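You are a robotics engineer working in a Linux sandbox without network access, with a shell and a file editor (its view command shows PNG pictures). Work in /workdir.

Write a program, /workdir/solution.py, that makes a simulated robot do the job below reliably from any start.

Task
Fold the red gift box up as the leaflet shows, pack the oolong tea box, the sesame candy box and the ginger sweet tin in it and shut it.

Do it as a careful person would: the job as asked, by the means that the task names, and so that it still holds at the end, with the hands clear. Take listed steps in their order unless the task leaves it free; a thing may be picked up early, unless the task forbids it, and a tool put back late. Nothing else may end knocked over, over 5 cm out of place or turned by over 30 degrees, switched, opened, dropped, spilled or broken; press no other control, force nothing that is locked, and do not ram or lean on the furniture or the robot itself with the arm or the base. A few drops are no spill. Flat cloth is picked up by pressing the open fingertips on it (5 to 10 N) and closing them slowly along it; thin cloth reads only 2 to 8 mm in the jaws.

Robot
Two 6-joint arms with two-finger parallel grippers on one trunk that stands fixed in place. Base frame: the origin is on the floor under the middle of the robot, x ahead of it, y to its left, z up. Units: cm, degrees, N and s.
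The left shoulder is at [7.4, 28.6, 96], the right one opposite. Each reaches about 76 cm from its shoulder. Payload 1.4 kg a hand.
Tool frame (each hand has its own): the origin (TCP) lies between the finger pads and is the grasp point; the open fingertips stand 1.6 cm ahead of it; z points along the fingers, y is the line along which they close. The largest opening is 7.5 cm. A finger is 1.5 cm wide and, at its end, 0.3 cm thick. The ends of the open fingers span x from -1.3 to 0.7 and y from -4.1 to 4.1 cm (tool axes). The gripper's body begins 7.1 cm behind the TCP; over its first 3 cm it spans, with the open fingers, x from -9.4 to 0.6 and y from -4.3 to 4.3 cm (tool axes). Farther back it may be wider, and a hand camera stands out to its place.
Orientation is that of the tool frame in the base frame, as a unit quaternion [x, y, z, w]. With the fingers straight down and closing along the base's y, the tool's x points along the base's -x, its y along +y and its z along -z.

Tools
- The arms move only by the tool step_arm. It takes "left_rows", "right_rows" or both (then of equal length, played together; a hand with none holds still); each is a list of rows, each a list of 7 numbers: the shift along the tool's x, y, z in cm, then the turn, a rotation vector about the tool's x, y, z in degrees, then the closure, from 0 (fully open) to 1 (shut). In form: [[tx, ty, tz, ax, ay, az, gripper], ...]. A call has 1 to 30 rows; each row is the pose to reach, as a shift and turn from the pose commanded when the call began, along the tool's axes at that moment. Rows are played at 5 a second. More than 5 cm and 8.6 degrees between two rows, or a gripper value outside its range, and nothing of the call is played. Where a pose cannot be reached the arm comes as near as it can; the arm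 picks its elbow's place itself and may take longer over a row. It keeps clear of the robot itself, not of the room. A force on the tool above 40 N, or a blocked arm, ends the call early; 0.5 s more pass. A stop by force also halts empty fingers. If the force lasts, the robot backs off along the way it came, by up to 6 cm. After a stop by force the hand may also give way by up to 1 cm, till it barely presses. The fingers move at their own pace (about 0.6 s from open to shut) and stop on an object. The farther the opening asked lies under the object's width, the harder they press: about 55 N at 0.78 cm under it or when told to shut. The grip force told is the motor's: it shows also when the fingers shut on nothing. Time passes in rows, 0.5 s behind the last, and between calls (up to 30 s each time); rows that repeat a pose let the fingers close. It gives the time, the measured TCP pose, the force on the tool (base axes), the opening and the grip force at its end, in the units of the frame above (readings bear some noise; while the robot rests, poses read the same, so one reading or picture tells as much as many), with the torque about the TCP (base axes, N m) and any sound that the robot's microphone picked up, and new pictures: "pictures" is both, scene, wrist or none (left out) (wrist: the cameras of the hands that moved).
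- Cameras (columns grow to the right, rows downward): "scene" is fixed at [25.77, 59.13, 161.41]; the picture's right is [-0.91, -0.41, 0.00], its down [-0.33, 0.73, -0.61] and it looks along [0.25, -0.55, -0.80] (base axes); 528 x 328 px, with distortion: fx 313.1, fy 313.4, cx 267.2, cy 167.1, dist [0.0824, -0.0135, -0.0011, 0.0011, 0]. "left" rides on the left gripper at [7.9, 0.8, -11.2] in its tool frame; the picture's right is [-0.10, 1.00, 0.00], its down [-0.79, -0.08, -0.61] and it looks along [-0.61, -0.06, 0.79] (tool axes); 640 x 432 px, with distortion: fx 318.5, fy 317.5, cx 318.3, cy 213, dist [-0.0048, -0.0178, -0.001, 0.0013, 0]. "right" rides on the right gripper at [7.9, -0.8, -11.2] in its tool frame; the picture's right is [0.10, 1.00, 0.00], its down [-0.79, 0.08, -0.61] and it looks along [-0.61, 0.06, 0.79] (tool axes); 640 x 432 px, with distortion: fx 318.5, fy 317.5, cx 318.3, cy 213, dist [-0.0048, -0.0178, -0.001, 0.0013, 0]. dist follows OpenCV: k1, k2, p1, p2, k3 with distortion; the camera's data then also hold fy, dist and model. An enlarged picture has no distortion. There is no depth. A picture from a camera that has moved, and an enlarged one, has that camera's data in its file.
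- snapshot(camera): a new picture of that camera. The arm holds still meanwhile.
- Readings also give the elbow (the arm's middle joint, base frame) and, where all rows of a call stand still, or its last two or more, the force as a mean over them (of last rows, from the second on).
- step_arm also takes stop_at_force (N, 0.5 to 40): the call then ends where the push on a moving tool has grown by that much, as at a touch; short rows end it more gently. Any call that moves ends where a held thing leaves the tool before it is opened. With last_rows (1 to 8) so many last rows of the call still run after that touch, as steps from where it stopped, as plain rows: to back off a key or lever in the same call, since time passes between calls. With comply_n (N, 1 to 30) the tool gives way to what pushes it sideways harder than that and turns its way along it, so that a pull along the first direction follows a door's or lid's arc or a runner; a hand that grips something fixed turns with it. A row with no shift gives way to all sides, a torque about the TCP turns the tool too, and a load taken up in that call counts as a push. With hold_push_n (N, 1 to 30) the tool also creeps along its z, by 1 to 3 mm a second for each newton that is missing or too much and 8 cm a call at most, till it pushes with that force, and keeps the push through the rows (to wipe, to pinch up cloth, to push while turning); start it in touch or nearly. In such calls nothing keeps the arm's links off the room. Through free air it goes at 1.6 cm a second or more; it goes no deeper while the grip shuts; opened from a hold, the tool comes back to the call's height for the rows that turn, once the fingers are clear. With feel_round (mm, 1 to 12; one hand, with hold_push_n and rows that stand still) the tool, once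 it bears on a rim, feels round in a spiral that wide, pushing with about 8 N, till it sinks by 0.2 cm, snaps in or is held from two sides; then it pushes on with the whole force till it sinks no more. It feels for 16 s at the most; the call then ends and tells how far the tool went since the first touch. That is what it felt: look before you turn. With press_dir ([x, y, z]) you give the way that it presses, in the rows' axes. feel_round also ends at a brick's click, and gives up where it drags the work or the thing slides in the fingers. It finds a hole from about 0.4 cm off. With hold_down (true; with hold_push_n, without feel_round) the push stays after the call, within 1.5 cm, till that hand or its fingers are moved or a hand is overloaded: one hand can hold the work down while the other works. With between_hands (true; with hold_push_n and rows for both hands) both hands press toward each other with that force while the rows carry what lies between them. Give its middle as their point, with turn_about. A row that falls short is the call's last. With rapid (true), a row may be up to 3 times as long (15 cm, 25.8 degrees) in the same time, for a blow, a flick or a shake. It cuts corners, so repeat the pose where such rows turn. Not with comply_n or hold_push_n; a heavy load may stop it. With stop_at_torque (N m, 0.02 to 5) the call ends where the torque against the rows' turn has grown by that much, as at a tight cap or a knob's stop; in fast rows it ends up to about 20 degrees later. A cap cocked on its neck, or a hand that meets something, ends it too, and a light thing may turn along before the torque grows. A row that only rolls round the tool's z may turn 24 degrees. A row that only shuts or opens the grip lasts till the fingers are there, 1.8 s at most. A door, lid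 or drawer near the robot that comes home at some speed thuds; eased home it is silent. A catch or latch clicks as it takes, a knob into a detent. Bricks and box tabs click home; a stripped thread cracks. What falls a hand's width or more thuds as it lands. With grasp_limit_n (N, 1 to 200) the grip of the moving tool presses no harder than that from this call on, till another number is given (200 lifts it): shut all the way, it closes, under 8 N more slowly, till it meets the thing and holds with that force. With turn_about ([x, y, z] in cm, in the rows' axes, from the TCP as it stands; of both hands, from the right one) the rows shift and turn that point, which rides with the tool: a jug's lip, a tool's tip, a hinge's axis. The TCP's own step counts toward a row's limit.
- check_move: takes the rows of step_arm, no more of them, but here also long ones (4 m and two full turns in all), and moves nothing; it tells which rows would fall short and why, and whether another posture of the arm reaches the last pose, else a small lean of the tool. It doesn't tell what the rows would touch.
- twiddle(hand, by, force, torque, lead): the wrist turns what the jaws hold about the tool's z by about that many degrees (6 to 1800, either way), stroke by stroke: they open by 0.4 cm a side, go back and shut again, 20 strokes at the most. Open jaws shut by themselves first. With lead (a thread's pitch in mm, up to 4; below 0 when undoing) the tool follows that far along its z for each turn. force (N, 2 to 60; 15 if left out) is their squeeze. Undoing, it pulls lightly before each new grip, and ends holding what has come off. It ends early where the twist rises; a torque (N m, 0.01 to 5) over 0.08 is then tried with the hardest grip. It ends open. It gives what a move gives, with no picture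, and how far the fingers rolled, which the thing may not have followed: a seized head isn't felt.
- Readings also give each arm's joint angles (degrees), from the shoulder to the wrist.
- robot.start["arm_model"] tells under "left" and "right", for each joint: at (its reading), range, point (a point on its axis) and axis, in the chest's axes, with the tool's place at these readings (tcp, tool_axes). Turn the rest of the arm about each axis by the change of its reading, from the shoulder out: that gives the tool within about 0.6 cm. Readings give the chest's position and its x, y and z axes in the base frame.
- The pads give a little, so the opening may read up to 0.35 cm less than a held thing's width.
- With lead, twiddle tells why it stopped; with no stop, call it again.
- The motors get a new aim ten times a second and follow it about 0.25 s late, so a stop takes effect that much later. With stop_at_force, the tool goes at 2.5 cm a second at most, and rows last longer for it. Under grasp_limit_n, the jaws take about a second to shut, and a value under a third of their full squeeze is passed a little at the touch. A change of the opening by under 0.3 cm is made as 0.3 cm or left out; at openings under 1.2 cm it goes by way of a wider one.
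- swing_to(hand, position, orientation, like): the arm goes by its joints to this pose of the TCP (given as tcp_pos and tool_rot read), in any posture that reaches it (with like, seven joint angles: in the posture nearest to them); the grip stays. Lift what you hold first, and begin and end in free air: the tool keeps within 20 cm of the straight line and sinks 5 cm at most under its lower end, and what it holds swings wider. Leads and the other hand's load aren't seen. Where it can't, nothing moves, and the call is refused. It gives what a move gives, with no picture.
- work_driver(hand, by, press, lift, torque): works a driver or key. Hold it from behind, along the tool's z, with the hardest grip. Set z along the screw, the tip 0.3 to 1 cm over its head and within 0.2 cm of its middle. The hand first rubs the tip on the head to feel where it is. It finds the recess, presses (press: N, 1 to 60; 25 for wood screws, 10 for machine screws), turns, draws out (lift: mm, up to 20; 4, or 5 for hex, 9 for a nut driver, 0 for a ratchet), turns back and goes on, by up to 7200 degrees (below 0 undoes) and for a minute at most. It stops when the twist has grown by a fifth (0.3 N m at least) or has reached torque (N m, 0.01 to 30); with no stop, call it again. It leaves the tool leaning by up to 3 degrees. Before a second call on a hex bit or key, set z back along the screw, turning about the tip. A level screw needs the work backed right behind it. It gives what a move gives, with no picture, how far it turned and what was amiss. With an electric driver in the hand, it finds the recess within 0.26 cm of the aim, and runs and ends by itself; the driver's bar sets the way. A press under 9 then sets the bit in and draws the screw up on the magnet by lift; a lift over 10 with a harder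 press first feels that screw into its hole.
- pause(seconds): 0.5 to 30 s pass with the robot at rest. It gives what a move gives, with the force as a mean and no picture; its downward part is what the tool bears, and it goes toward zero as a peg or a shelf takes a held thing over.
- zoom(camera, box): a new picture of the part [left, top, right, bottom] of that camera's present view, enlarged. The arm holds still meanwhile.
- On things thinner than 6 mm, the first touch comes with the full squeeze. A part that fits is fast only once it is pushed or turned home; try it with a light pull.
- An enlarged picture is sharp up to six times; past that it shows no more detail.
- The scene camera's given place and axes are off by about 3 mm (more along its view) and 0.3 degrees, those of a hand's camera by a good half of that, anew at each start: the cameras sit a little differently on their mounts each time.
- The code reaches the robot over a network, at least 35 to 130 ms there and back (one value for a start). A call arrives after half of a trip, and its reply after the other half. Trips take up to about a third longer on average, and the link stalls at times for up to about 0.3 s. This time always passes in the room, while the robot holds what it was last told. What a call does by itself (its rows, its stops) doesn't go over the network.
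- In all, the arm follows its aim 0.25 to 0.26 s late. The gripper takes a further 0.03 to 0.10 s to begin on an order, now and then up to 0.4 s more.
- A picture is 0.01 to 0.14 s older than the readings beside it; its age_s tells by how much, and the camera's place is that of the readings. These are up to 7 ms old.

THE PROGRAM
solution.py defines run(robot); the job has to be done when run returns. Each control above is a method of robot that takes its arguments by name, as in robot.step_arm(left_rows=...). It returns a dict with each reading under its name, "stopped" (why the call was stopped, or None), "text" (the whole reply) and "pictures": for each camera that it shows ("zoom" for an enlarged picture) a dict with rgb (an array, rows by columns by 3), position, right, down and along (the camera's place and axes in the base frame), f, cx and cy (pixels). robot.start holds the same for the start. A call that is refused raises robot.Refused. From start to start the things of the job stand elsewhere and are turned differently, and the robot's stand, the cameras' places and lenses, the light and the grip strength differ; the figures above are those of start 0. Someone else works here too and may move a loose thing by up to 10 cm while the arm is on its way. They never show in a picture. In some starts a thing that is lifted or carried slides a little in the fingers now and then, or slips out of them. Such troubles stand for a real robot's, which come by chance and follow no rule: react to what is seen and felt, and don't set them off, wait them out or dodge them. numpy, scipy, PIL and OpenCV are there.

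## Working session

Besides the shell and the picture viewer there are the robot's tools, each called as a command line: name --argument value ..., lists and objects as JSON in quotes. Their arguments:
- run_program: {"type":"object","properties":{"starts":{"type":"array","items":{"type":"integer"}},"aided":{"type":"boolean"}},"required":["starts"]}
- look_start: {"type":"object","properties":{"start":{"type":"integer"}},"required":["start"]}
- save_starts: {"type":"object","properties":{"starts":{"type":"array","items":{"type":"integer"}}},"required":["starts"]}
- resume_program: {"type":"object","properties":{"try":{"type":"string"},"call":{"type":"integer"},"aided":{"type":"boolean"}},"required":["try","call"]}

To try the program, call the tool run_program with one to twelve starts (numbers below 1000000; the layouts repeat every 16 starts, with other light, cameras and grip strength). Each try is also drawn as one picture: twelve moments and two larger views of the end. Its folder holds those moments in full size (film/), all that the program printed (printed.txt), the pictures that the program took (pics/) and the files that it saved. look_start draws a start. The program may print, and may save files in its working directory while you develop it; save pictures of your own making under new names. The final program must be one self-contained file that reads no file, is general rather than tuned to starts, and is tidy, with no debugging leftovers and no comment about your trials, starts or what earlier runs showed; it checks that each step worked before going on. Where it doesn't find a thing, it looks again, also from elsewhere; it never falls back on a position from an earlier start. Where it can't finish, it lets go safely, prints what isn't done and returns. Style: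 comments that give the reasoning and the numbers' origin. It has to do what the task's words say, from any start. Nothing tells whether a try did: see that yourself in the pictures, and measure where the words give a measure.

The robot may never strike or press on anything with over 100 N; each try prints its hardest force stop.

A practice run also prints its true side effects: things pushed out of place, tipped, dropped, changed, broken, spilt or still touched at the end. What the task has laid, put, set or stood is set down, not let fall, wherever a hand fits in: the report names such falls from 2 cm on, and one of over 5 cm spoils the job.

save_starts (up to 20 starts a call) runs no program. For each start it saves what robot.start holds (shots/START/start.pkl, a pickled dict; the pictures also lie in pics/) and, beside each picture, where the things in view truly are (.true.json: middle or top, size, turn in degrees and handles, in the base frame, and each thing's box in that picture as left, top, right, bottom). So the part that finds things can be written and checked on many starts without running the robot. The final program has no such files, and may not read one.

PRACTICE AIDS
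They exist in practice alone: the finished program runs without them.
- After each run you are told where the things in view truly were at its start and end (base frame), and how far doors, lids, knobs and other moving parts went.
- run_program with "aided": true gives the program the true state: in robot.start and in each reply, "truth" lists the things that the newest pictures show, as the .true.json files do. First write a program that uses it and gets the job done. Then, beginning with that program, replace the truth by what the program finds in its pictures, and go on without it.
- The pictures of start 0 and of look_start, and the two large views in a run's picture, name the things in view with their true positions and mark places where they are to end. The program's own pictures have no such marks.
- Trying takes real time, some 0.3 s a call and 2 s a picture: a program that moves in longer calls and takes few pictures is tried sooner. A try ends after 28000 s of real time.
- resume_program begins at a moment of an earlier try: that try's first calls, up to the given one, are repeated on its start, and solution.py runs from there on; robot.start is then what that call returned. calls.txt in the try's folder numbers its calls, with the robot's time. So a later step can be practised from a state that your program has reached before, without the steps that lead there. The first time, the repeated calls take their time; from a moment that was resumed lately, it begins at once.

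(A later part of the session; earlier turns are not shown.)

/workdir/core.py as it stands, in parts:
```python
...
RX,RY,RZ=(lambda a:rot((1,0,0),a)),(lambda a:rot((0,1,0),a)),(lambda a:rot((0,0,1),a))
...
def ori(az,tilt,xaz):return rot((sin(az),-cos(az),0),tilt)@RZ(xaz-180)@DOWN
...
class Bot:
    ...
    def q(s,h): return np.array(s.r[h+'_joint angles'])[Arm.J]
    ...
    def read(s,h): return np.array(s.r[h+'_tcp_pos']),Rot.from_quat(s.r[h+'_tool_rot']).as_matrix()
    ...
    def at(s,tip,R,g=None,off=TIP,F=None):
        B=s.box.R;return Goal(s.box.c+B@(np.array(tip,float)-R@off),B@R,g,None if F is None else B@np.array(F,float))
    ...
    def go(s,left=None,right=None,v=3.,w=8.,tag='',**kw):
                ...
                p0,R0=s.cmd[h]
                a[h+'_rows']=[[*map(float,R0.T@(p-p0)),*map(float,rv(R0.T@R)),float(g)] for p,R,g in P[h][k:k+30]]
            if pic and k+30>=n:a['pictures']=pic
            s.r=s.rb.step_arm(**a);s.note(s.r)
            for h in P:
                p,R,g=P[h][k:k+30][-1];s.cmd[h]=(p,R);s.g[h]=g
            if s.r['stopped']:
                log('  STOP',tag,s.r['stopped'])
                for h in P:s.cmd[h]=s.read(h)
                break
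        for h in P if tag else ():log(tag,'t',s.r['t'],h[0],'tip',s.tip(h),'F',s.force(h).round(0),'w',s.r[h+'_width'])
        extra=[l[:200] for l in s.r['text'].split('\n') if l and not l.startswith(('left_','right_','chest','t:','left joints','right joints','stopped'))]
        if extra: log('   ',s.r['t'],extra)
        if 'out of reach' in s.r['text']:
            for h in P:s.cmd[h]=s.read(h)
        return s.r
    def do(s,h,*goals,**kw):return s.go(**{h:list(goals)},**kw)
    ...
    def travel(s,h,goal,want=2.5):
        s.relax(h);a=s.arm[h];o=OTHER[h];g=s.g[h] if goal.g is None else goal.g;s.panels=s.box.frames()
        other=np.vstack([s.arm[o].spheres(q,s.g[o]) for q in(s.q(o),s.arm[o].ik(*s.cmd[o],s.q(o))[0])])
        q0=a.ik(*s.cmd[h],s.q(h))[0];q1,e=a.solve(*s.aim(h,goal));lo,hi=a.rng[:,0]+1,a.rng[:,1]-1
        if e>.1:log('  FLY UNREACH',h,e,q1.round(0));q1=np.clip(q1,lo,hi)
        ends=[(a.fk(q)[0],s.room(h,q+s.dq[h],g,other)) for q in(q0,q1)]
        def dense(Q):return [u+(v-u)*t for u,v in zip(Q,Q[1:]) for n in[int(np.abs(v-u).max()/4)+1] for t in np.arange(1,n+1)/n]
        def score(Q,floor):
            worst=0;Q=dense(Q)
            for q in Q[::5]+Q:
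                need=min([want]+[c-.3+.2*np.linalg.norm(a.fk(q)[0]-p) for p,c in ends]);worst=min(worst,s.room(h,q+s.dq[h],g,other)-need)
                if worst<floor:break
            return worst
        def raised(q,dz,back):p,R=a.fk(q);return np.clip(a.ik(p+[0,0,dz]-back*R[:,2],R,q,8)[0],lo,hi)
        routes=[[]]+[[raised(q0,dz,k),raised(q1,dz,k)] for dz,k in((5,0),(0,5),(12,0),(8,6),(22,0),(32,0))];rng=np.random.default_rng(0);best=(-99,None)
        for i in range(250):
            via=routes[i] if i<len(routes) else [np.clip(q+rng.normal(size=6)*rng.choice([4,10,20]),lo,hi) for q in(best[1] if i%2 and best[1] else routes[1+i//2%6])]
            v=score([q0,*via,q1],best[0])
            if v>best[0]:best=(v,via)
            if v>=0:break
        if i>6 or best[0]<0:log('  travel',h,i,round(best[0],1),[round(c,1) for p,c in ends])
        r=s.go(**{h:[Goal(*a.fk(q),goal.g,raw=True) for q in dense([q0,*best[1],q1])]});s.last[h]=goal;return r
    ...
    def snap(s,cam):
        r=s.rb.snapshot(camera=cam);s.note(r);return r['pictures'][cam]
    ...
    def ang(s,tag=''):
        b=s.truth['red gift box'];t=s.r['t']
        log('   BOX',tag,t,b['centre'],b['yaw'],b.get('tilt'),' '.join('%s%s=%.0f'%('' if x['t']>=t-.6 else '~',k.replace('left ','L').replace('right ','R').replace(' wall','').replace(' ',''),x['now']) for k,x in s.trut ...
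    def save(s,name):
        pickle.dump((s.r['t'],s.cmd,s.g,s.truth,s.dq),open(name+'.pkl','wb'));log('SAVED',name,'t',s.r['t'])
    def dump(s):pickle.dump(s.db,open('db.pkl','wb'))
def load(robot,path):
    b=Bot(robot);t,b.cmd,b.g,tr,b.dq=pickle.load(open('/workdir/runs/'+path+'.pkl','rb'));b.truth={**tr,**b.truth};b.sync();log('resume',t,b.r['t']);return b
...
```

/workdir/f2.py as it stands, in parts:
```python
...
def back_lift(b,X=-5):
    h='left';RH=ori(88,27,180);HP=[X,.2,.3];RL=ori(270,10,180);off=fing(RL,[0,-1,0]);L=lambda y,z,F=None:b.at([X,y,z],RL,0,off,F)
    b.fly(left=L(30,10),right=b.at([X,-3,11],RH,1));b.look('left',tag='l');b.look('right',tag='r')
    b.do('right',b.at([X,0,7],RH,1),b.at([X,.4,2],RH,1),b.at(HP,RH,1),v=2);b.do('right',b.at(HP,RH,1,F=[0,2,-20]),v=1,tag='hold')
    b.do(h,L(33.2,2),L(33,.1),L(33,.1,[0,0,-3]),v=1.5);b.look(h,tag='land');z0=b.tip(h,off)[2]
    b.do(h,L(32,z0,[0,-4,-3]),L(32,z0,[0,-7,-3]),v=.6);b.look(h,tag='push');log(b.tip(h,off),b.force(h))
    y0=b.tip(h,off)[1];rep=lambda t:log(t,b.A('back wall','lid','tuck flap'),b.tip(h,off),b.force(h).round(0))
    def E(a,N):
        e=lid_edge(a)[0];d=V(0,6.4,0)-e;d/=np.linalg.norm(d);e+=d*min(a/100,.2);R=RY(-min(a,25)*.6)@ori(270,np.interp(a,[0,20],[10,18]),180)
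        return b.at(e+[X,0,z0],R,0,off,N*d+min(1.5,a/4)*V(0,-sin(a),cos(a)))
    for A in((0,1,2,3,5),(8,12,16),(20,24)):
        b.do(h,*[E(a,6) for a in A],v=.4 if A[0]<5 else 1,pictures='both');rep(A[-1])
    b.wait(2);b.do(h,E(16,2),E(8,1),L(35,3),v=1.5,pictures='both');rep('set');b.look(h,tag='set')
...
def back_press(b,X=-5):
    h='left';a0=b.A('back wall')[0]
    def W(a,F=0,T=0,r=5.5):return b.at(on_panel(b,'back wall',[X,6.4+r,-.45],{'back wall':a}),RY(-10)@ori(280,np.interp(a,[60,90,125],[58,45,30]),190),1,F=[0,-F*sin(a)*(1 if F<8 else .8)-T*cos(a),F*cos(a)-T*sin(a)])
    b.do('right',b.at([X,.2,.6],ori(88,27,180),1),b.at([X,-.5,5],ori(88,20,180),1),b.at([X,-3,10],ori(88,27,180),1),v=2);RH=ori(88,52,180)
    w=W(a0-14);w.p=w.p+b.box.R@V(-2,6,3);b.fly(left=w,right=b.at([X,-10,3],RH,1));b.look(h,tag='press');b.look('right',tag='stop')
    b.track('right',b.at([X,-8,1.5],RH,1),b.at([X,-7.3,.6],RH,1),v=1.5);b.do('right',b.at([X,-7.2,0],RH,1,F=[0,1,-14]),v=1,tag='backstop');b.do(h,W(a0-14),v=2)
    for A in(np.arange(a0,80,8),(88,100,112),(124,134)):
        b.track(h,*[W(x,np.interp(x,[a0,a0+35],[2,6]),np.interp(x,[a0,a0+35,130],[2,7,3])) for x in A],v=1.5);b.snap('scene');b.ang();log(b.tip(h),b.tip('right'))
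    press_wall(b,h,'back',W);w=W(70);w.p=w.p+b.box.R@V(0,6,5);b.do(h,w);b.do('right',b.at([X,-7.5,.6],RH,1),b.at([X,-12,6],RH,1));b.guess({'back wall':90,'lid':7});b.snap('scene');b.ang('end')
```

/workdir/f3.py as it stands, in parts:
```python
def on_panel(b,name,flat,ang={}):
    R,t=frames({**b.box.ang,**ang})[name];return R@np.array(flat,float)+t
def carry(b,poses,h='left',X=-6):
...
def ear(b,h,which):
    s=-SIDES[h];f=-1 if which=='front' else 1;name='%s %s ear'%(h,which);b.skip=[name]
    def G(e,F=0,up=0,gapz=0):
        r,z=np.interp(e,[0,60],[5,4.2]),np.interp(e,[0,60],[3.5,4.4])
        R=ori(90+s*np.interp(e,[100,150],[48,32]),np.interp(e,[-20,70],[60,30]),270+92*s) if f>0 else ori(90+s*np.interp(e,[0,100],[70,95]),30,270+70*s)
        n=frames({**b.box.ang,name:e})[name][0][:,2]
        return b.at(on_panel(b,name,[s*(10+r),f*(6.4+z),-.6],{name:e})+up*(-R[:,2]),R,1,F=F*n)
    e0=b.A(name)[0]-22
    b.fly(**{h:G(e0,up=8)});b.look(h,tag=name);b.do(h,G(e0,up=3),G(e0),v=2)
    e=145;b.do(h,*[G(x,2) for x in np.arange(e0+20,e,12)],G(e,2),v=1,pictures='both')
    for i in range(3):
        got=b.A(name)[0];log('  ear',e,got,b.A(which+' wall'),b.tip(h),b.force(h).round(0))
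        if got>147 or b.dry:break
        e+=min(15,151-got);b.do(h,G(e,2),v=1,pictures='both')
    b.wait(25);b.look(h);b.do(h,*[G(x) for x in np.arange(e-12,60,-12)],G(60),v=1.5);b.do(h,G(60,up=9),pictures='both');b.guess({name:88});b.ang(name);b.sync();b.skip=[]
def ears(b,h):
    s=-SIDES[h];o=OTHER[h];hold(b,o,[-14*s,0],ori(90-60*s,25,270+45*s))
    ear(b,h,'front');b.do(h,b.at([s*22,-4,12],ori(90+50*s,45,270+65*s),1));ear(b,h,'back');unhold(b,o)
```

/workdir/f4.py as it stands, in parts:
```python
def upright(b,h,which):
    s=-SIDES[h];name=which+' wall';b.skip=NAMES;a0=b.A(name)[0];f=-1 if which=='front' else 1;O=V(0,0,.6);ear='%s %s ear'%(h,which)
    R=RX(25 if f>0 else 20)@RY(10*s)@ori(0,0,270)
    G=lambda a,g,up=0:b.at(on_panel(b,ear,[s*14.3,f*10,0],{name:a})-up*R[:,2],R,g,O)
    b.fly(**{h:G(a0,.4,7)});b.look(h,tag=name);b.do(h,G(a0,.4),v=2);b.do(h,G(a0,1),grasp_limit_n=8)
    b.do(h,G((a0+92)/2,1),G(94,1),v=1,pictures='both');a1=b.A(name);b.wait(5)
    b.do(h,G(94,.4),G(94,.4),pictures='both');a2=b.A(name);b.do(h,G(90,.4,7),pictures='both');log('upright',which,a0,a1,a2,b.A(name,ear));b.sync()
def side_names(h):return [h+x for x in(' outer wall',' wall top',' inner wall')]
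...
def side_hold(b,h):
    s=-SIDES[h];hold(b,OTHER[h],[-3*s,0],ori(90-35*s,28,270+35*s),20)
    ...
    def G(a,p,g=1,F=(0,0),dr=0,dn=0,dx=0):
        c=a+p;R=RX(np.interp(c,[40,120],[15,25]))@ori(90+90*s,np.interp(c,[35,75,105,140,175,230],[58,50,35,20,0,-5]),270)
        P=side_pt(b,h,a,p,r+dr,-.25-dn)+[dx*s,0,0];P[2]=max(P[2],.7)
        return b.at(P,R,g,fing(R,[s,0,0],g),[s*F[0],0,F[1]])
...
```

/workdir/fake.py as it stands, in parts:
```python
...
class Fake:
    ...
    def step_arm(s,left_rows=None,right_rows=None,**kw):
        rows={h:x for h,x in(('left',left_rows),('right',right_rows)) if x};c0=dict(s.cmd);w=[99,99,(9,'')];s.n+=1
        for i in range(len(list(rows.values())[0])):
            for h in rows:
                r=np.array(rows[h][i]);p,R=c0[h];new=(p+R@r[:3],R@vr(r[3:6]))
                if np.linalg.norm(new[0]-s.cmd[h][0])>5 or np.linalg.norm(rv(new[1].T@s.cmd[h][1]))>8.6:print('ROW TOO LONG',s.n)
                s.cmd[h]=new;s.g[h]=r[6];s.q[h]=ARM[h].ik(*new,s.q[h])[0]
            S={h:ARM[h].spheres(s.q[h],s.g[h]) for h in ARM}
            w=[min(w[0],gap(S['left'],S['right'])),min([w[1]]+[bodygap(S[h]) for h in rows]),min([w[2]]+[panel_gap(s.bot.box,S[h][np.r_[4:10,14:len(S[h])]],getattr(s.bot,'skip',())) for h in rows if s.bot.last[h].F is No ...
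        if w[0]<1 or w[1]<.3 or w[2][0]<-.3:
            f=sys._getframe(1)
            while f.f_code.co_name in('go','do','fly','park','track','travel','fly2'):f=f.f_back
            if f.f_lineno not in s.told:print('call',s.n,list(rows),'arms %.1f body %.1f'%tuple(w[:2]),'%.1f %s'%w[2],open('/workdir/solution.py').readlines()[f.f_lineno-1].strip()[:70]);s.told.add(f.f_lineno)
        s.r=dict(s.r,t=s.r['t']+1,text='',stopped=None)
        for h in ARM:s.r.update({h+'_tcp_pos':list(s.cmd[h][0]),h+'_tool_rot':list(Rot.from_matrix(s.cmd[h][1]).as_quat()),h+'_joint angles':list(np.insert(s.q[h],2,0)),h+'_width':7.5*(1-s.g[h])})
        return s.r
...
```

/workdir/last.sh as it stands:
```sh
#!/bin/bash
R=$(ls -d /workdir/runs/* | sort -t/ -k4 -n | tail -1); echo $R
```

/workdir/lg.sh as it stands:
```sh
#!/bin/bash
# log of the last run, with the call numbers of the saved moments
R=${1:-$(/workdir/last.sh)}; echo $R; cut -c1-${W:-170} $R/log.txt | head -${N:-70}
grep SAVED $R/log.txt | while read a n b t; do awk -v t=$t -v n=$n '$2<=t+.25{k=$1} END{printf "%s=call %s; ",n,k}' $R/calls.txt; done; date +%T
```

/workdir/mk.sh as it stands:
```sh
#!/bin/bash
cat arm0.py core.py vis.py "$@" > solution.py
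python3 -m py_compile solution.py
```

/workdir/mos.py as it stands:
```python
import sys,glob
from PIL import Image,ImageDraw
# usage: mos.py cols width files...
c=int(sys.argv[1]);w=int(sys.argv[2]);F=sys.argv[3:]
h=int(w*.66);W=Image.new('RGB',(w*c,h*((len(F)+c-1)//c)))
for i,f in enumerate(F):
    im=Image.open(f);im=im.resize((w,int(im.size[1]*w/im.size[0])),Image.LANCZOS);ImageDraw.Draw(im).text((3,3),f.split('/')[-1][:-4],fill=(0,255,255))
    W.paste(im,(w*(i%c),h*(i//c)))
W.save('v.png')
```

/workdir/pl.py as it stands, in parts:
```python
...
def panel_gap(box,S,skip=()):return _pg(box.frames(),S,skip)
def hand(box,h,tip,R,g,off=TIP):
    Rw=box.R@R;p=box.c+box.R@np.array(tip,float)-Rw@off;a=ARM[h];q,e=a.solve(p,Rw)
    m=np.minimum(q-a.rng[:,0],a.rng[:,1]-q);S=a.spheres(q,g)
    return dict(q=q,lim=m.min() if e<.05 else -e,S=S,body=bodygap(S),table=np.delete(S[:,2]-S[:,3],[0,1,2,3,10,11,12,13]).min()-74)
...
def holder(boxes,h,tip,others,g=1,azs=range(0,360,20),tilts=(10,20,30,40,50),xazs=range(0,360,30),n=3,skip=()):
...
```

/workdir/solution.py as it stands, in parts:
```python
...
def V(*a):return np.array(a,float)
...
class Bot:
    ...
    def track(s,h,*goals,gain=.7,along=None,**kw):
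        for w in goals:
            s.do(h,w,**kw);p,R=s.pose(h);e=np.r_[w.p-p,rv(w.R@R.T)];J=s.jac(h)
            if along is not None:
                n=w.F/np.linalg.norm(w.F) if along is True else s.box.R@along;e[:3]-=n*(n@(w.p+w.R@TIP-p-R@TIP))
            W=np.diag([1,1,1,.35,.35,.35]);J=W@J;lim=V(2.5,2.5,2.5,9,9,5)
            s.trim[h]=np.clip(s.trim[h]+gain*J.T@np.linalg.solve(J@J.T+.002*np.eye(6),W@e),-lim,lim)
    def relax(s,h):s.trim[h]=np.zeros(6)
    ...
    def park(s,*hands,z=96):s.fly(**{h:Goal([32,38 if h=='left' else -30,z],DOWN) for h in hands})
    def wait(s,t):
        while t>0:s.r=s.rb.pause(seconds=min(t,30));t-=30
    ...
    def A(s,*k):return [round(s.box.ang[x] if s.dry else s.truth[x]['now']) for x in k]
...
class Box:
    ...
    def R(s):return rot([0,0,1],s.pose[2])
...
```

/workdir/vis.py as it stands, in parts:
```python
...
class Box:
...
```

resume_program --try "046_start15" --call 42 --aided true

```text
start 15: the program ran to its end; ended at 285 s after 129 calls; force stops 1, the hardest at 44 N; side effects: gift tray was pushed out of place; gift box flap is still touched; picture: runs/047_start15/film.png
truly, at the start (base frame, cm): red gift box middle [48.7, 10.7, 74.1], turned 4.0 degrees; oolong tea box middle [50.7, -26.3, 75.5], turned 30.0 degrees; red gift box inside top [48.7, 11.1, 74.3], turned 4.0 degrees; sesame candy box middle [46.9, -19.7, 75.3], turned 30.0 degrees; ginger sweet tin middle [43.0, -12.9, 75.3], turned 30.0 degrees; red gift box left wall top middle [31.3, 9.5, 74.1], turned to 0.0 degrees (shut 90.0, open 0.0); red gift box left outer wall middle [35.0, 9.7, 74.1], turned to 0.0 degrees (shut 90.0, open 0.0); red gift box left inner wall middle [27.6, 9.2, 74.1], turned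 to 0.0 degrees (shut 90.0, open 0.0); red gift box left back ear middle [35.2, 19.4, 74.1], turned to 0.0 degrees (shut 90.0, open 0.0); red gift box left front ear middle [36.6, 0.1, 74.1], turned to -0.0 degrees (shut 90.0, open 0.0); red gift box left lid wing middle [35.6, 29.3, 74.1], turned to 0.0 degrees (shut 90.0, open 0.0); red gift box back wall middle [48.0, 20.5, 74.1], turned to -0.0 degrees (shut 90.0, open 0.0); red gift box front wall middle [49.4, 1.0, 74.1], turned to 0.0 degrees (shut 90.0, open 0.0); red gift box lid middle [47.3, 30.1, 74.1], turned to 0.0 degrees (shut 90.0, open 0.0); red gift box right outer wall middle [62.4, 11.7, 74.1], turned to 0.0 degrees (shut 90.0, open 0.0); red gift box right back ear middle [60.9, 21.3, 74.1], turned to 0.0 degrees (shut 90.0, open 0.0)
truly, at the end (base frame, cm): red gift box middle [38.5, 5.2, 74.6], turned 5.0 degrees; oolong tea box middle [49.3, -33.3, 75.5], turned 20.0 degrees; red gift box inside top [38.4, 5.6, 74.8], turned 5.0 degrees; sesame candy box middle [46.7, -26.2, 75.3], turned 20.0 degrees; ginger sweet tin middle [44.1, -18.8, 75.3], turned 20.0 degrees; red gift box tuck flap middle [37.1, 21.6, 88.1], turned to -58.1 degrees (shut 90.0, open 0.0); red gift box lid middle [37.3, 18.6, 80.4], turned to 87.2 degrees (shut 90.0, open 0.0); red gift box front wall middle [39.2, -3.5, 77.6], turned to 42.4 degrees (shut 90.0, open 0.0); red gift box left lid wing middle [25.6, 18.0, 80.5], turned to -7.1 degrees (shut 90.0, open 0.0); red gift box left front ear middle [26.4, -4.8, 77.2], turned to -8.4 degrees (shut 90.0, open 0.0); red gift box back wall middle [37.6, 14.9, 74.2], turned to 4.2 degrees (shut 90.0, open 0.0); red gift box right lid wing middle [49.0, 19.9, 80.5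], turned to -7.1 degrees (shut 90.0, open 0.0); red gift box right front ear middle [52.0, -2.3, 77.6], turned to 2.0 degrees (shut 90.0, open 0.0); red gift box left outer wall middle [24.8, 4.0, 74.6], turned to 0.2 degrees (shut 90.0, open 0.0); red gift box right back ear middle [50.5, 15.9, 74.2], turned to 0.2 degrees (shut 90.0, open 0.0); gift tray middle [46.7, -26.3, 74.7], turned 19.0 degrees
truly, parts that move: red gift box left wall top turns from 90 (shut) to 0 (open) degrees: 0 at the start, -0.2 to 0 on the way, -0.2 at the end; red gift box left outer wall turns from 90 (shut) to 0 (open) degrees: 0 at the start, 0 to 1 on the way, 0.2 at the end; red gift box left inner wall turns from 90 (shut) to 0 (open) degrees: 0 at the start, -0.2 to 0 on the way, -0.2 at the end; red gift box left back ear turns from 90 (shut) to 0 (open) degrees: 0 at the start, 0 to 0.2 on the way, 0.2 at the end; red gift box left front ear turns from 90 (shut) to 0 (open) degrees: -0 at the start, -38.3 to -0 on the way, -8.4 at the end; red gift box left lid wing turns from 90 (shut) to 0 (open) degrees: 0 at the start, -17.8 to 0 on the way, -7.1 at the end; red gift box back wall turns from 90 (shut) to 0 (open) degrees: -0 at the start, -0 to 93.9 on the way, 4.2 at the end; red gift box front wall turns from 90 (shut) to 0 (open) degrees: 0 at the start, 0 to 149.4 on the way, 42.4 at the end
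```

```bash
cd /workdir; N=90 ./lg.sh | grep -v "  reg"
```

```text
/workdir/runs/047_start15
resume 62.9 62.9
   BOX  79.0 [46.0, 13.2, 74.2] 4.0 0 front=124
  press 17 [140, -11, -11] [-3.82 -3.16  2.81] [-0. -7. 12.]
  press 19 [143, -17, -17] [-3.79 -3.05  2.67] [-1. -8. 13.]
  press 21 [144, -21, -21] [-3.81 -2.98  2.58] [ 1. -8. 14.]
  press 23 [146, -26, -26] [-3.86 -2.93  2.47] [ 1. -8. 15.]
  held [149, -38, -38]
  free [89, -20, -20]
   BOX end 127.7 [46.0, 13.2, 74.1] 3.0 0 Lfrontear=-20 front=89 Rfrontear=-20
SAVED front t 127.7
hold t 138.1 r tip [-4.26 -0.44  0.41] F [-1. -2. 23.] w 0.0
[-4.92 32.04 -0.01] [-0.24  5.13  3.1 ]
5 [4, 5, 1] [-4.91 31.73  3.65] [ 3.  6. -1.]
16 [14, 16, 6] [-4.86 29.02 11.21] [3. 5. 1.]
24 [14, 28, 6] [-4.81 26.79 14.18] [2. 5. 0.]
set [0, 8, 1] [-4.95 34.71  3.08] [-4. -2.  1.]
SAVED lifted t 156.3
pinched [0, 14, 17] [-3.96 29.72  5.59] [1. 2. 1.] [ 0.  0. -0.  0. -0. -0.] 0.24
28 [15, 17, 2] [-3.54 28.17 11.53] [ 2. -2. -5.] [-0.  0. -1.  3.  1. -1.] 0.24
46 [31, 17, 0] [-3.72 23.84 17.91] [ 3. -1. -6.] [-1.  0. -1.  7. -0. -1.] 0.24
80 [64, 17, 0] [-4.27 11.32 24.23] [ 0.  2. -6.] [-0. -0. -1.  7. -1.  0.] 0.24
105 [92, 16, -1] [-3.9   0.49 23.64] [ 2.  7. -6.] [ 1. -0. -1.  5. -3. -1.] 0.24
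free [48, 11, 3] [-4.18 22.66 26.33] [-3. -2. -2.] [0. 0. 0. 0. 0. 0.] 5.23
SAVED turned t 202.4
backstop t 216.8 r tip [-4.37 -7.31  0.61] F [ 1. -7. 23.] w 0.0
  STOP  stopped in row 5 (right hand): the force on the tool passed its limit at 44 N (the readings are from after the stop); the commanded pose is now the measured one
    221.8 ['stops so far: 1, the hardest at 44 N']
    225.0 ['stops so far: 1, the hardest at 44 N']
    226.4 ['stops so far: 1, the hardest at 44 N']
   BOX  226.4 [36.6, -2.4, 74.1] 5.0 0 Lfrontear=-3 front=31 lid=89 tuckflap=-72 Rfrontear=2
[-8.37  5.75 11.71] [ -1.9  -10.54   0.65]
    227.4 ['stops so far: 1, the hardest at 44 N']
    228.2 ['stops so far: 1, the hardest at 44 N']
    228.9 ['stops so far: 1, the hardest at 44 N']
   BOX  228.9 [36.6, -2.4, 74.1] 5.0 0 Lfrontear=-3 front=31 lid=114 tuckflap=-77 Rfrontear=2
[-7.17  1.17 10.46] [ -1.89 -10.5    0.65]
    229.8 ['stops so far: 1, the hardest at 44 N']
    230.5 ['stops so far: 1, the hardest at 44 N']
   BOX  230.5 [37.0, 3.7, 74.2] 7.0 0 Lfrontear=-2 Llidwing=-9 back=11 front=23 lid=140 tuckflap=-99 Rlidwing=-9 Rfrontear=2
[-6.31  1.13  6.57] [-2.97 -9.21  1.16]
    232.3 ['stops so far: 1, the hardest at 44 N']
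  press 17 [19, 0, 0] [-6.46 -0.14  5.97] [ 3.  1. 11.]
    234.7 ['stops so far: 1, the hardest at 44 N']
  press 19 [20, 0, 0] [-6.47 -0.25  5.86] [ 4.  1. 11.]
    237.1 ['stops so far: 1, the hardest at 44 N']
  press 21 [21, 0, 0] [-6.48 -0.32  5.78] [ 6.  0. 11.]
    239.5 ['stops so far: 1, the hardest at 44 N']
  press 23 [21, 0, 0] [-6.49 -0.35  5.72] [ 6.  0. 11.]
    241.8 ['stops so far: 1, the hardest at 44 N']
  press 25 [22, 0, 0] [-6.53 -0.41  5.62] [ 6.  0. 12.]
    244.2 ['stops so far: 1, the hardest at 44 N']
  press 27 [23, 0, 0] [-6.55 -0.51  5.47] [ 6. -0. 13.]
    246.6 ['stops so far: 1, the hardest at 44 N']
  press 29 [23, 0, 0] [-6.6  -0.57  5.36] [ 5. -0. 13.]
  held [24, 0, 0]
    282.2 ['stops so far: 1, the hardest at 44 N']
  free [0, 0, 0]
    283.4 ['stops so far: 1, the hardest at 44 N']
    285.1 ['stops so far: 1, the hardest at 44 N']
   BOX end 285.1 [38.5, 5.2, 74.6] 5.0 4 Lfrontear=-8 Llidwing=-7 back=4 front=42 lid=87 tuckflap=-58 Rlidwing=-7 Rfrontear=2
SAVED back t 285.1
front=call 80; lifted=call 96; turned=call 121; back=call 171; 14:49:40
```

```bash
cd /workdir; R=runs/047_start15; awk '$2>200 && $2<228' $R/calls.txt | cut -c1-110; ls $R/pics | tail -32 | tr '\n' ' '; grep reg $R/log.txt | tail -3; grep travel $R/log.txt
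```

```text
120 200.9 s step_arm
121 202.4 s step_arm
122 205.4 s step_arm
123 208.0 s step_arm
124 211.7 s step_arm
125 211.7 s snapshot
126 211.8 s snapshot
127 213.7 s step_arm
128 214.7 s step_arm
129 216.8 s step_arm
130 219.5 s step_arm
131 220.5 s step_arm
132 221.8 s step_arm
133 225.0 s step_arm
134 226.4 s step_arm
135 226.4 s snapshot
136 227.4 s step_arm
147_right.json 147_right.png 158_scene.json 158_scene.png 162_scene.json 162_scene.png 165_scene.json 165_scene.png 168_left.json 168_left.png 171_left.json 171_left.png 174_left.json 174_left.png 177_left.json 177_left.png 181_left.json 181_left.png 184_left.json 184_left.png 187_left.json 187_left.png 190_left.json 190_left.png 193_left.json 193_left.png 194_left.json 194_left.png 194_scene.json 194_scene.png 197_scene.json 197_scene.png   reg under l 56 / 88 [-0.1  0.  -0.4  0.1 -0.2 -0.1] sd [0.38 0.25 0.17]
  reg press l 74 / 119 [ 0.1  0.2 -0.4 -0.4  0.1  0.2] sd [0.44 0.35 0.25]
  reg stop r 73 / 202 [ 0.1 -0.1  0.2  0.6 -0.5  0.5] sd [0.25 0.12 0.1 ]
```

```bash
cd /workdir; R=runs/047_start15; ls $R/pics/*.png | xargs -n1 basename | tr '\n' ' '; ls $R/film; python3 mos.py 3 480 $R/pics/14[67]*.png $R/pics/158_scene.png $R/film/*0[89]*.png
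```

```text
053_right.png 055_left.png 059_right.png 073_right.png 077_right.png 080_right.png 084_right.png 087_right.png 090_right.png 093_right.png 094_right.png 094_scene.png 097_scene.png 100_left.png 101_right.png 106_left.png 109_left.png 110_left.png 110_scene.png 111_left.png 111_scene.png 112_left.png 112_scene.png 114_left.png 114_scene.png 115_left.png 117_left.png 121_left.png 126_scene.png 130_scene.png 134_scene.png 138_scene.png 142_scene.png 146_left.png 147_right.png 158_scene.png 162_scene.png 165_scene.png 168_left.png 171_left.png 174_left.png 177_left.png 181_left.png 184_left.png 187_left.png 190_left.png 193_left.png 194_left.png 194_scene.png 197_scene.png 00_0s.png
01_25s.png
02_50s.png
03_69s.png
04_100s.png
05_135s.png
06_151s.png
07_171s.png
08_202s.png
09_226s.png
10_259s.png
11_285s.png
```

View /workdir/v.png

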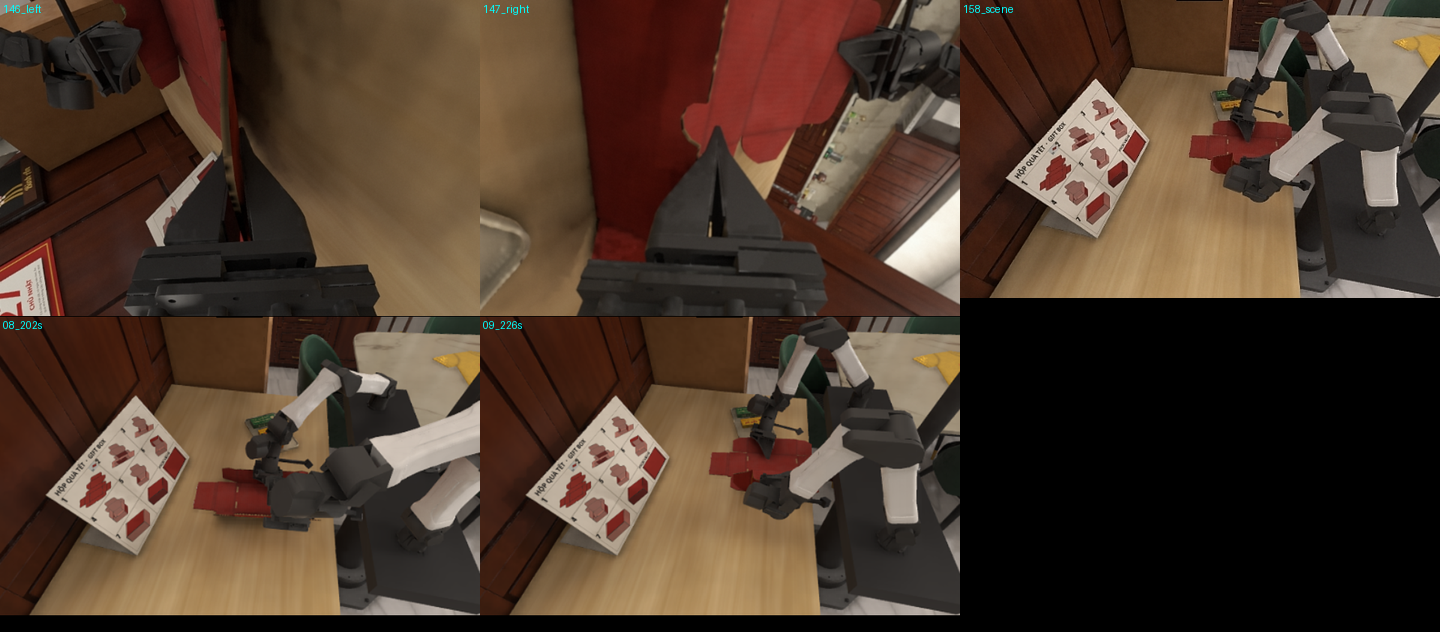

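```bash
cd /workdir; sed -i 's/s.relax(h);a=s.arm\[h\];o=OTHER\[h\];g=/s.relax(h);s.sync();a=s.arm[h];o=OTHER[h];g=/' core.py
python3 - <<'E'
s=open('core.py').read()
s=s.replace("if l and not l.startswith((","if l and not l.startswith(('stops so far',")
s=s.replace("""                for h in P:s.cmd[h]=s.read(h)
                break""","""                for h in P:s.cmd[h]=s.read(h)
                if 'limit' in s.r['stopped']:s.snap('scene');s.ang();raise SystemExit
                break""")
open('core.py','w').write(s)
E
cat > e16.py <<'E'
def run(robot):
    b=load(robot,'047_start15/turned');back_press(b);b.save('back');b.dump()
E
./mk.sh f1.py f2.py f3.py f4.py e16.py; FROM=047_start15/turned python3 fake.py 15; grep travel /tmp/fk/log.txt
```

```text
call 1 ['right'] arms 17.0 body 4.3 -3.2 front wall/30 b.do('right',b.at([X,.2,.6],ori(88,27,180),1),b.at([X,-.5,5],ori(88,20
  UNREACH  right 10 [40.84 12.44 81.73] e 4.29 [43. 89.  2. 82. 74. 38.]
 dry run ok
```

resume_program --try "047_start15" --call 121 --aided true

```text
start 15: the program ran to its end; ended at 206 s after 2 calls; force stops 1, the hardest at 58 N; side effects: none; picture: runs/048_start15/film.png
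truly, at the start (base frame, cm): red gift box middle [48.7, 10.7, 74.1], turned 4.0 degrees; oolong tea box middle [50.7, -26.3, 75.5], turned 30.0 degrees; red gift box inside top [48.7, 11.1, 74.3], turned 4.0 degrees; sesame candy box middle [46.9, -19.7, 75.3], turned 30.0 degrees; ginger sweet tin middle [43.0, -12.9, 75.3], turned 30.0 degrees; red gift box left wall top middle [31.3, 9.5, 74.1], turned to 0.0 degrees (shut 90.0, open 0.0); red gift box left outer wall middle [35.0, 9.7, 74.1], turned to 0.0 degrees (shut 90.0, open 0.0); red gift box left inner wall middle [27.6, 9.2, 74.1], turned to 0.0 degrees (shut 90.0, open 0.0); red gift box left back ear middle [35.2, 19.4, 74.1], turned to 0.0 degrees (shut 90.0, open 0.0); red gift box left front ear middle [36.6, 0.1, 74.1], turned to -0.0 degrees (shut 90.0, open 0.0); red gift box left lid wing middle [35.6, 29.3, 74.1], turned to 0.0 degrees (shut 90.0, open 0.0); red gift box back wall middle [48.0, 20.5, 74.1], turned to -0.0 degrees (shut 90.0, open 0.0); red gift box front wall middle [49.4, 1.0, 74.1], turned to 0.0 degrees (shut 90.0, open 0.0); red gift box lid middle [47.3, 30.1, 74.1], turned to 0.0 degrees (shut 90.0, open 0.0); red gift box right outer wall middle [62.4, 11.7, 74.1], turned to 0.0 degrees (shut 90.0, open 0.0); red gift box right back ear middle [60.9, 21.3, 74.1], turned to 0.0 degrees (shut 90.0, open 0.0)
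truly, at the end (base frame, cm): red gift box middle [45.9, 14.7, 74.1], turned 6.0 degrees; oolong tea box middle [50.7, -26.3, 75.5], turned 30.0 degrees; red gift box inside top [45.9, 15.1, 74.3], turned 6.0 degrees; sesame candy box middle [46.9, -19.7, 75.3], turned 30.0 degrees; ginger sweet tin middle [43.0, -12.9, 75.3], turned 30.0 degrees; red gift box left front ear middle [34.1, 5.6, 77.3], turned to -19.6 degrees (shut 90.0, open 0.0); red gift box left outer wall middle [32.2, 13.2, 74.2], turned to 0.4 degrees (shut 90.0, open 0.0); red gift box front wall middle [46.6, 7.9, 77.5], turned to 83.2 degrees (shut 90.0, open 0.0); red gift box tuck flap middle [43.9, 33.9, 92.2], turned to 3.3 degrees (shut 90.0, open 0.0); red gift box left back ear middle [32.2, 21.9, 76.5], turned to 0.0 degrees (shut 90.0, open 0.0); red gift box back wall middle [45.0, 23.4, 76.6], turned to 46.5 degrees (shut 90.0, open 0.0); red gift box lid middle [44.4, 29.0, 84.3], turned to 10.8 degrees (shut 90.0, open 0.0); red gift box left lid wing middle [32.7, 27.8, 84.4], turned to 0.0 degrees (shut 90.0, open 0.0); red gift box right front ear middle [59.4, 8.3, 77.3], turned to -19.6 degrees (shut 90.0, open 0.0); red gift box right outer wall middle [59.6, 16.1, 74.2], turned to 0.4 degrees (shut 90.0, open 0.0); red gift box right lid wing middle [56.1, 30.3, 84.4], turned to 0.0 degrees (shut 90.0, open 0.0)
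truly, parts that move: red gift box left wall top turns from 90 (shut) to 0 (open) degrees: 0 at the start, 0 to 0 on the way, -0 at the end; red gift box left outer wall turns from 90 (shut) to 0 (open) degrees: 0 at the start, 0 to 1 on the way, 0.4 at the end; red gift box left inner wall turns from 90 (shut) to 0 (open) degrees: 0 at the start, 0 to 0 on the way, -0 at the end; red gift box left back ear turns from 90 (shut) to 0 (open) degrees: 0 at the start, 0 to 0 on the way, 0 at the end; red gift box left front ear turns from 90 (shut) to 0 (open) degrees: -0 at the start, -38.3 to -0 on the way, -19.6 at the end; red gift box left lid wing turns from 90 (shut) to 0 (open) degrees: 0 at the start, 0 to 0 on the way, 0 at the end; red gift box back wall turns from 90 (shut) to 0 (open) degrees: -0 at the start, -0 to 93.9 on the way, 46.5 at the end; red gift box front wall turns from 90 (shut) to 0 (open) degrees: 0 at the start, 0 to 149.4 on the way, 83.2 at the end
```

```bash
cd /workdir; N=90 ./lg.sh | grep -v "  reg"
```

```text
/workdir/runs/048_start15
resume 202.4 202.4
  UNREACH  right 10 [40.84 12.44 81.73] e 4.0 [43. 89.  2. 81. 74. 38.]
  STOP  stopped in row 14 (right hand): the force on the tool passed its limit at 58 N (the readings are from after the stop); the commanded pose is now the measured one
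   BOX  205.7 [45.9, 14.7, 74.1] 6.0 0 Lfrontear=-20 back=46 front=83 lid=11 tuckflap=3 Rfrontear=-20
14:54:18
```

```bash
cd /workdir; python3 - <<'E'
s=open('f2.py').read()
s=s.replace("RH=ori(88,27,180);HP","RH=RY(-18)@ori(90,27,180);HP")
s=s.replace("b.do('right',b.at([X,.2,.6],ori(88,27,180),1),b.at([X,-.5,5],ori(88,20,180),1),b.at([X,-3,10],ori(88,27,180),1),v=2)","RH=RY(-18)@ori(90,27,180);b.do('right',b.at([X,.2,.6],RH,1),b.at([X,-.8,5],RH,1),b.at([X,-3,10],RH,1),v=2)")
open('f2.py','w').write(s)
s=open('fake.py').read()
s=s.replace("w=[99,99,(9,'')];","w=[99,99,(9,'')];el=99;").replace("            S={h:ARM","            el=min([el]+[s.q[h][2] for h in rows])\n            S={h:ARM").replace("if w[0]<1 or","if el<14 or w[0]<1 or").replace("'arms %.1f body %.1f'%tuple(w[:2])","'elbow %.0f arms %.1f body %.1f'%(el,*w[:2])")
open('fake.py','w').write(s)
E
./mk.sh f1.py f2.py f3.py f4.py e16.py; FROM=047_start15/turned python3 fake.py 15; grep travel /tmp/fk/log.txt
```

```text
call 1 ['right'] elbow 59 arms 17.6 body 4.2 -2.8 front wall/21 RH=RY(-18)@ori(90,27,180);b.do('right',b.at([X,.2,.6],RH,1),b.at([X,-.
 dry run ok
```

resume_program --try "047_start15" --call 121 --aided true

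```text
start 15: the program ran to its end; ended at 284 s after 50 calls; force stops 0; side effects: none; picture: runs/049_start15/film.png
truly, at the start (base frame, cm): red gift box middle [48.7, 10.7, 74.1], turned 4.0 degrees; oolong tea box middle [50.7, -26.3, 75.5], turned 30.0 degrees; red gift box inside top [48.7, 11.1, 74.3], turned 4.0 degrees; sesame candy box middle [46.9, -19.7, 75.3], turned 30.0 degrees; ginger sweet tin middle [43.0, -12.9, 75.3], turned 30.0 degrees; red gift box left wall top middle [31.3, 9.5, 74.1], turned to 0.0 degrees (shut 90.0, open 0.0); red gift box left outer wall middle [35.0, 9.7, 74.1], turned to 0.0 degrees (shut 90.0, open 0.0); red gift box left inner wall middle [27.6, 9.2, 74.1], turned to 0.0 degrees (shut 90.0, open 0.0); red gift box left back ear middle [35.2, 19.4, 74.1], turned to 0.0 degrees (shut 90.0, open 0.0); red gift box left front ear middle [36.6, 0.1, 74.1], turned to -0.0 degrees (shut 90.0, open 0.0); red gift box left lid wing middle [35.6, 29.3, 74.1], turned to 0.0 degrees (shut 90.0, open 0.0); red gift box back wall middle [48.0, 20.5, 74.1], turned to -0.0 degrees (shut 90.0, open 0.0); red gift box front wall middle [49.4, 1.0, 74.1], turned to 0.0 degrees (shut 90.0, open 0.0); red gift box lid middle [47.3, 30.1, 74.1], turned to 0.0 degrees (shut 90.0, open 0.0); red gift box right outer wall middle [62.4, 11.7, 74.1], turned to 0.0 degrees (shut 90.0, open 0.0); red gift box right back ear middle [60.9, 21.3, 74.1], turned to 0.0 degrees (shut 90.0, open 0.0)
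truly, at the end (base frame, cm): red gift box middle [45.6, 14.1, 74.1], turned 8.0 degrees; oolong tea box middle [50.7, -26.3, 75.5], turned 30.0 degrees; sesame candy box middle [46.9, -19.7, 75.3], turned 30.0 degrees; red gift box front wall middle [46.6, 7.5, 77.5], turned to 85.4 degrees (shut 90.0, open 0.0); red gift box left front ear middle [34.2, 4.7, 77.3], turned to -19.6 degrees (shut 90.0, open 0.0); red gift box lid middle [44.8, 19.5, 87.1], turned to 11.2 degrees (shut 90.0, open 0.0); red gift box left lid wing middle [33.2, 17.7, 87.2], turned to 0.0 degrees (shut 90.0, open 0.0); red gift box back wall middle [44.7, 20.5, 77.6], turned to 89.0 degrees (shut 90.0, open 0.0); red gift box left back ear middle [31.9, 19.3, 77.4], turned to -13.1 degrees (shut 90.0, open 0.0); red gift box left outer wall middle [32.0, 12.1, 74.2], turned to 0.1 degrees (shut 90.0, open 0.0); red gift box left wall top middle [28.3, 11.6, 74.2], turned to -0.0 degrees (shut 90.0, open 0.0); red gift box tuck flap middle [45.1, 17.7, 96.2], turned to 3.4 degrees (shut 90.0, open 0.0); red gift box right front ear middle [59.3, 8.5, 77.3], turned to -19.6 degrees (shut 90.0, open 0.0); red gift box right lid wing middle [56.4, 21.2, 87.2], turned to 0.0 degrees (shut 90.0, open 0.0); red gift box left inner wall middle [24.7, 11.0, 74.2], turned to -0.0 degrees (shut 90.0, open 0.0); red gift box right back ear middle [57.2, 23.1, 77.4], turned to -13.1 degrees (shut 90.0, open 0.0)
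truly, parts that move: red gift box left wall top turns from 90 (shut) to 0 (open) degrees: 0 at the start, 0 to 0 on the way, -0 at the end; red gift box left outer wall turns from 90 (shut) to 0 (open) degrees: 0 at the start, 0 to 0.6 on the way, 0.1 at the end; red gift box left inner wall turns from 90 (shut) to 0 (open) degrees: 0 at the start, 0 to 0 on the way, -0 at the end; red gift box left back ear turns from 90 (shut) to 0 (open) degrees: 0 at the start, -27.4 to 0 on the way, -13.1 at the end; red gift box left front ear turns from 90 (shut) to 0 (open) degrees: -0 at the start, -19.6 to -0 on the way, -19.6 at the end; red gift box left lid wing turns from 90 (shut) to 0 (open) degrees: 0 at the start, 0 to 0 on the way, 0 at the end; red gift box back wall turns from 90 (shut) to 0 (open) degrees: -0 at the start, -0 to 147.3 on the way, 89 at the end; red gift box front wall turns from 90 (shut) to 0 (open) degrees: 0 at the start, 0 to 85.5 on the way, 85.4 at the end
```

```bash
cd /workdir; N=90 ./lg.sh | grep -v "  reg"
```

```text
/workdir/runs/049_start15
resume 202.4 202.4
backstop t 220.0 r tip [-5.09 -7.51 -0.03] F [-2. -4. 15.] w 0.0
   BOX  224.7 [45.8, 14.0, 74.5] 7.0 2 Lfrontear=-20 back=57 front=86 lid=11 tuckflap=3 Rfrontear=-20
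[-5.34  8.36  4.82] [-5.09 -7.5  -0.03]
   BOX  227.3 [45.9, 13.9, 74.9] 6.0 5 Lfrontear=-20 back=90 front=86 lid=11 tuckflap=3 Rfrontear=-20
[-4.93  5.49  5.03] [-5.09 -7.51 -0.03]
   BOX  229.1 [45.9, 13.9, 75.0] 7.0 6 Lfrontear=-20 back=124 front=86 lid=11 tuckflap=3 Rfrontear=-20
[-4.99  3.43  4.42] [-5.09 -7.51 -0.03]
  press 17 [138, -5, -5] [-6.49  3.    2.51] [1. 5. 7.]
  press 19 [140, -8, -8] [-6.5   2.91  2.42] [1. 7. 8.]
  press 21 [141, -11, -11] [-6.5   2.86  2.33] [0. 6. 9.]
  press 23 [142, -13, -13] [-6.52  2.82  2.28] [ 0.  7. 11.]
  press 25 [144, -16, -16] [-6.54  2.76  2.22] [ 2.  8. 11.]
  press 27 [145, -19, -19] [-6.54  2.69  2.17] [ 1.  8. 12.]
  press 29 [146, -22, -22] [-6.57  2.66  2.11] [ 3.  8. 12.]
  held [147, -27, -27]
  free [89, -13, -13]
   BOX end 283.7 [45.6, 14.1, 74.1] 8.0 0 Lbackear=-13 Lfrontear=-20 back=89 front=85 lid=11 Rbackear=-13 tuckflap=3 Rfrontear=-20
SAVED back t 283.7
back=call 171; 14:56:50
```

```bash
cd /workdir
python3 - <<'E'
s=open('f4.py').read()
s=s.replace("G=lambda a,g,up=0:b.at(on_panel(b,ear,[s*14.3,f*10,0],{name:a})-up*R[:,2],R,g,O)","G=lambda a,g,up=0,F=None:b.at(on_panel(b,ear,[s*14.3,f*10.4,0],{name:a})-up*R[:,2],R,g,O,F)")
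s=s.replace("b.do(h,G((a0+92)/2,1),G(94,1),v=1,pictures='both');a1=b.A(name);b.wait(5)","b.track(h,G((a0+92)/2,1),G(91,1,F=[0,-f,-2]),G(93,1,F=[0,-2*f,-4]),v=1);b.snap('scene');a1=b.A(name)")
s=s.replace("b.do(h,G(94,.4),G(94,.4),pictures='both');a2=b.A(name);","b.do(h,G(92,1),v=1);b.do(h,G(92,.4),G(92,.4),pictures='both');a2=b.A(name);b.relax(h);")
open('f4.py','w').write(s)
s=open('f3.py').read()
s=s.replace("e=145;","e=142;").replace("if got>147 or","if got>141 or").replace("151-got","145-got").replace("np.interp(e,[0,60],[3.5,4.4])","np.interp(e,[0,60],[3.3,3.6])").replace("[5,4.2]","[5,4.5]")
open('f3.py','w').write(s)
E
cat > e17.py <<'E'
def run(robot):
    b=load(robot,'049_start15/back');b.park('right');carry(b,[V(44,19,-35),V(41,22,-82)]);b.save('carried')
    ears(b,'right');b.save('rears');ears(b,'left');b.save('lears')
    side_hold(b,'right');upright(b,'right','front');upright(b,'right','back');b.save('upright');b.dump()
E
./mk.sh f1.py f2.py f3.py f4.py e17.py; FROM=049_start15/back python3 fake.py 15; grep travel /tmp/fk/log.txt; grep -h "carry(b" runs/035_start15/solution.py | tail -1
```

```text
call 45 ['left'] elbow 99 arms 17.0 body 6.7 -0.9 tuck flap/12 b.fly(**{h:b.at(V(*tip[:2],10)-R[:,2]*3,R,1)});b.look(h)
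call 47 ['left'] elbow 99 arms 13.4 body 3.3 -2.5 lid/30 b.do(h,b.at(V(*tip[:2],2),R,1),b.at(V(*tip[:2],.3),R,1),v=2);b.do(h,b.
 dry run ok
    carry(b,[V(46,22,-15),V(45,22,-82),V(40,22,-82)]);b.save('turned')
```

```bash
cd /workdir; cat > p5.py <<'E'
from pl import *
ears={'%s %s ear'%(a,c):88 for a in('left','right') for c in('front','back')}
for P in([41,22,-82],[42,22,-65],[42,22,-90],[42,22,-100]):
    bx=[Box(P,{'front wall':89,'back wall':89,'lid':12,'tuck flap':4,**ears})];print(P)
    R=[hand(bx[0],'right',[x,0,z],RX(25)@ori(180,t,270),g,V(0,3.8*(1-g),1.6)) for x,z,t,g in((10,5,0,.5),(13,9,10,0),(14,6,35,0))]
    print([round(r['lim']) for r in R],[round(panel_gap(bx[0],r['S'][29:])[0],1) for r in R])
    for tip in([-3,0,.3],[-5,-1,.3]):holder(bx,'left',tip,R,azs=range(0,91,15),tilts=(20,28,36,44),xazs=range(210,361,30),n=1)
E
python3 p5.py
```

```text
[41, 22, -82]
[43, 57, 66] [np.float64(-2.2), np.float64(4.4), np.float64(6.4)]
1.4 ori(75,36,270) gap 6.0 panel 0.4 front wall/26 table 3.5 body 2.8 [  6.  23. 145. -24.  90.  14.]
0.5 ori(60,36,360) gap 8.9 panel -0.5 front wall/28 table 1.5 body 3.6 [-12.  30. 153. -34.  71.  91.]
[42, 22, -65]
[37, 45, 54] [np.float64(-1.1), np.float64(4.4), np.float64(6.4)]
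1.4 ori(75,36,270) gap 6.8 panel 0.4 front wall/26 table 3.5 body 3.1 [ 11.  23. 144. -21. 102.  32.]
1.1 ori(90,28,270) gap 5.3 panel 0.1 tuck flap/38 table 4.0 body 1.2 [ 12.  23. 137.  -3. 106.  33.]
[42, 22, -90]
[40, 58, 69] [np.float64(-1.7), np.float64(4.4), np.float64(6.4)]
1.4 ori(75,36,270) gap 6.0 panel 0.4 front wall/26 table 3.5 body 3.5 [  4.  25. 141. -21.  84.   6.]
0.5 ori(60,36,360) gap 8.9 panel -0.5 front wall/28 table 1.5 body 5.9 [-14.  32. 145. -24.  66.  82.]
[42, 22, -100]
[35, 57, 58] [np.float64(-0.4), np.float64(4.4), np.float64(6.4)]
1.4 ori(75,36,270) gap 6.2 panel 0.4 front wall/26 table 3.5 body 4.3 [  2.  27. 137. -18.  77.  -4.]
0.6 ori(15,20,360) gap 6.9 panel -0.4 left front ear/5 table 2.5 body 13.2 [-12.  42. 108.  32.  70.  68.]
```

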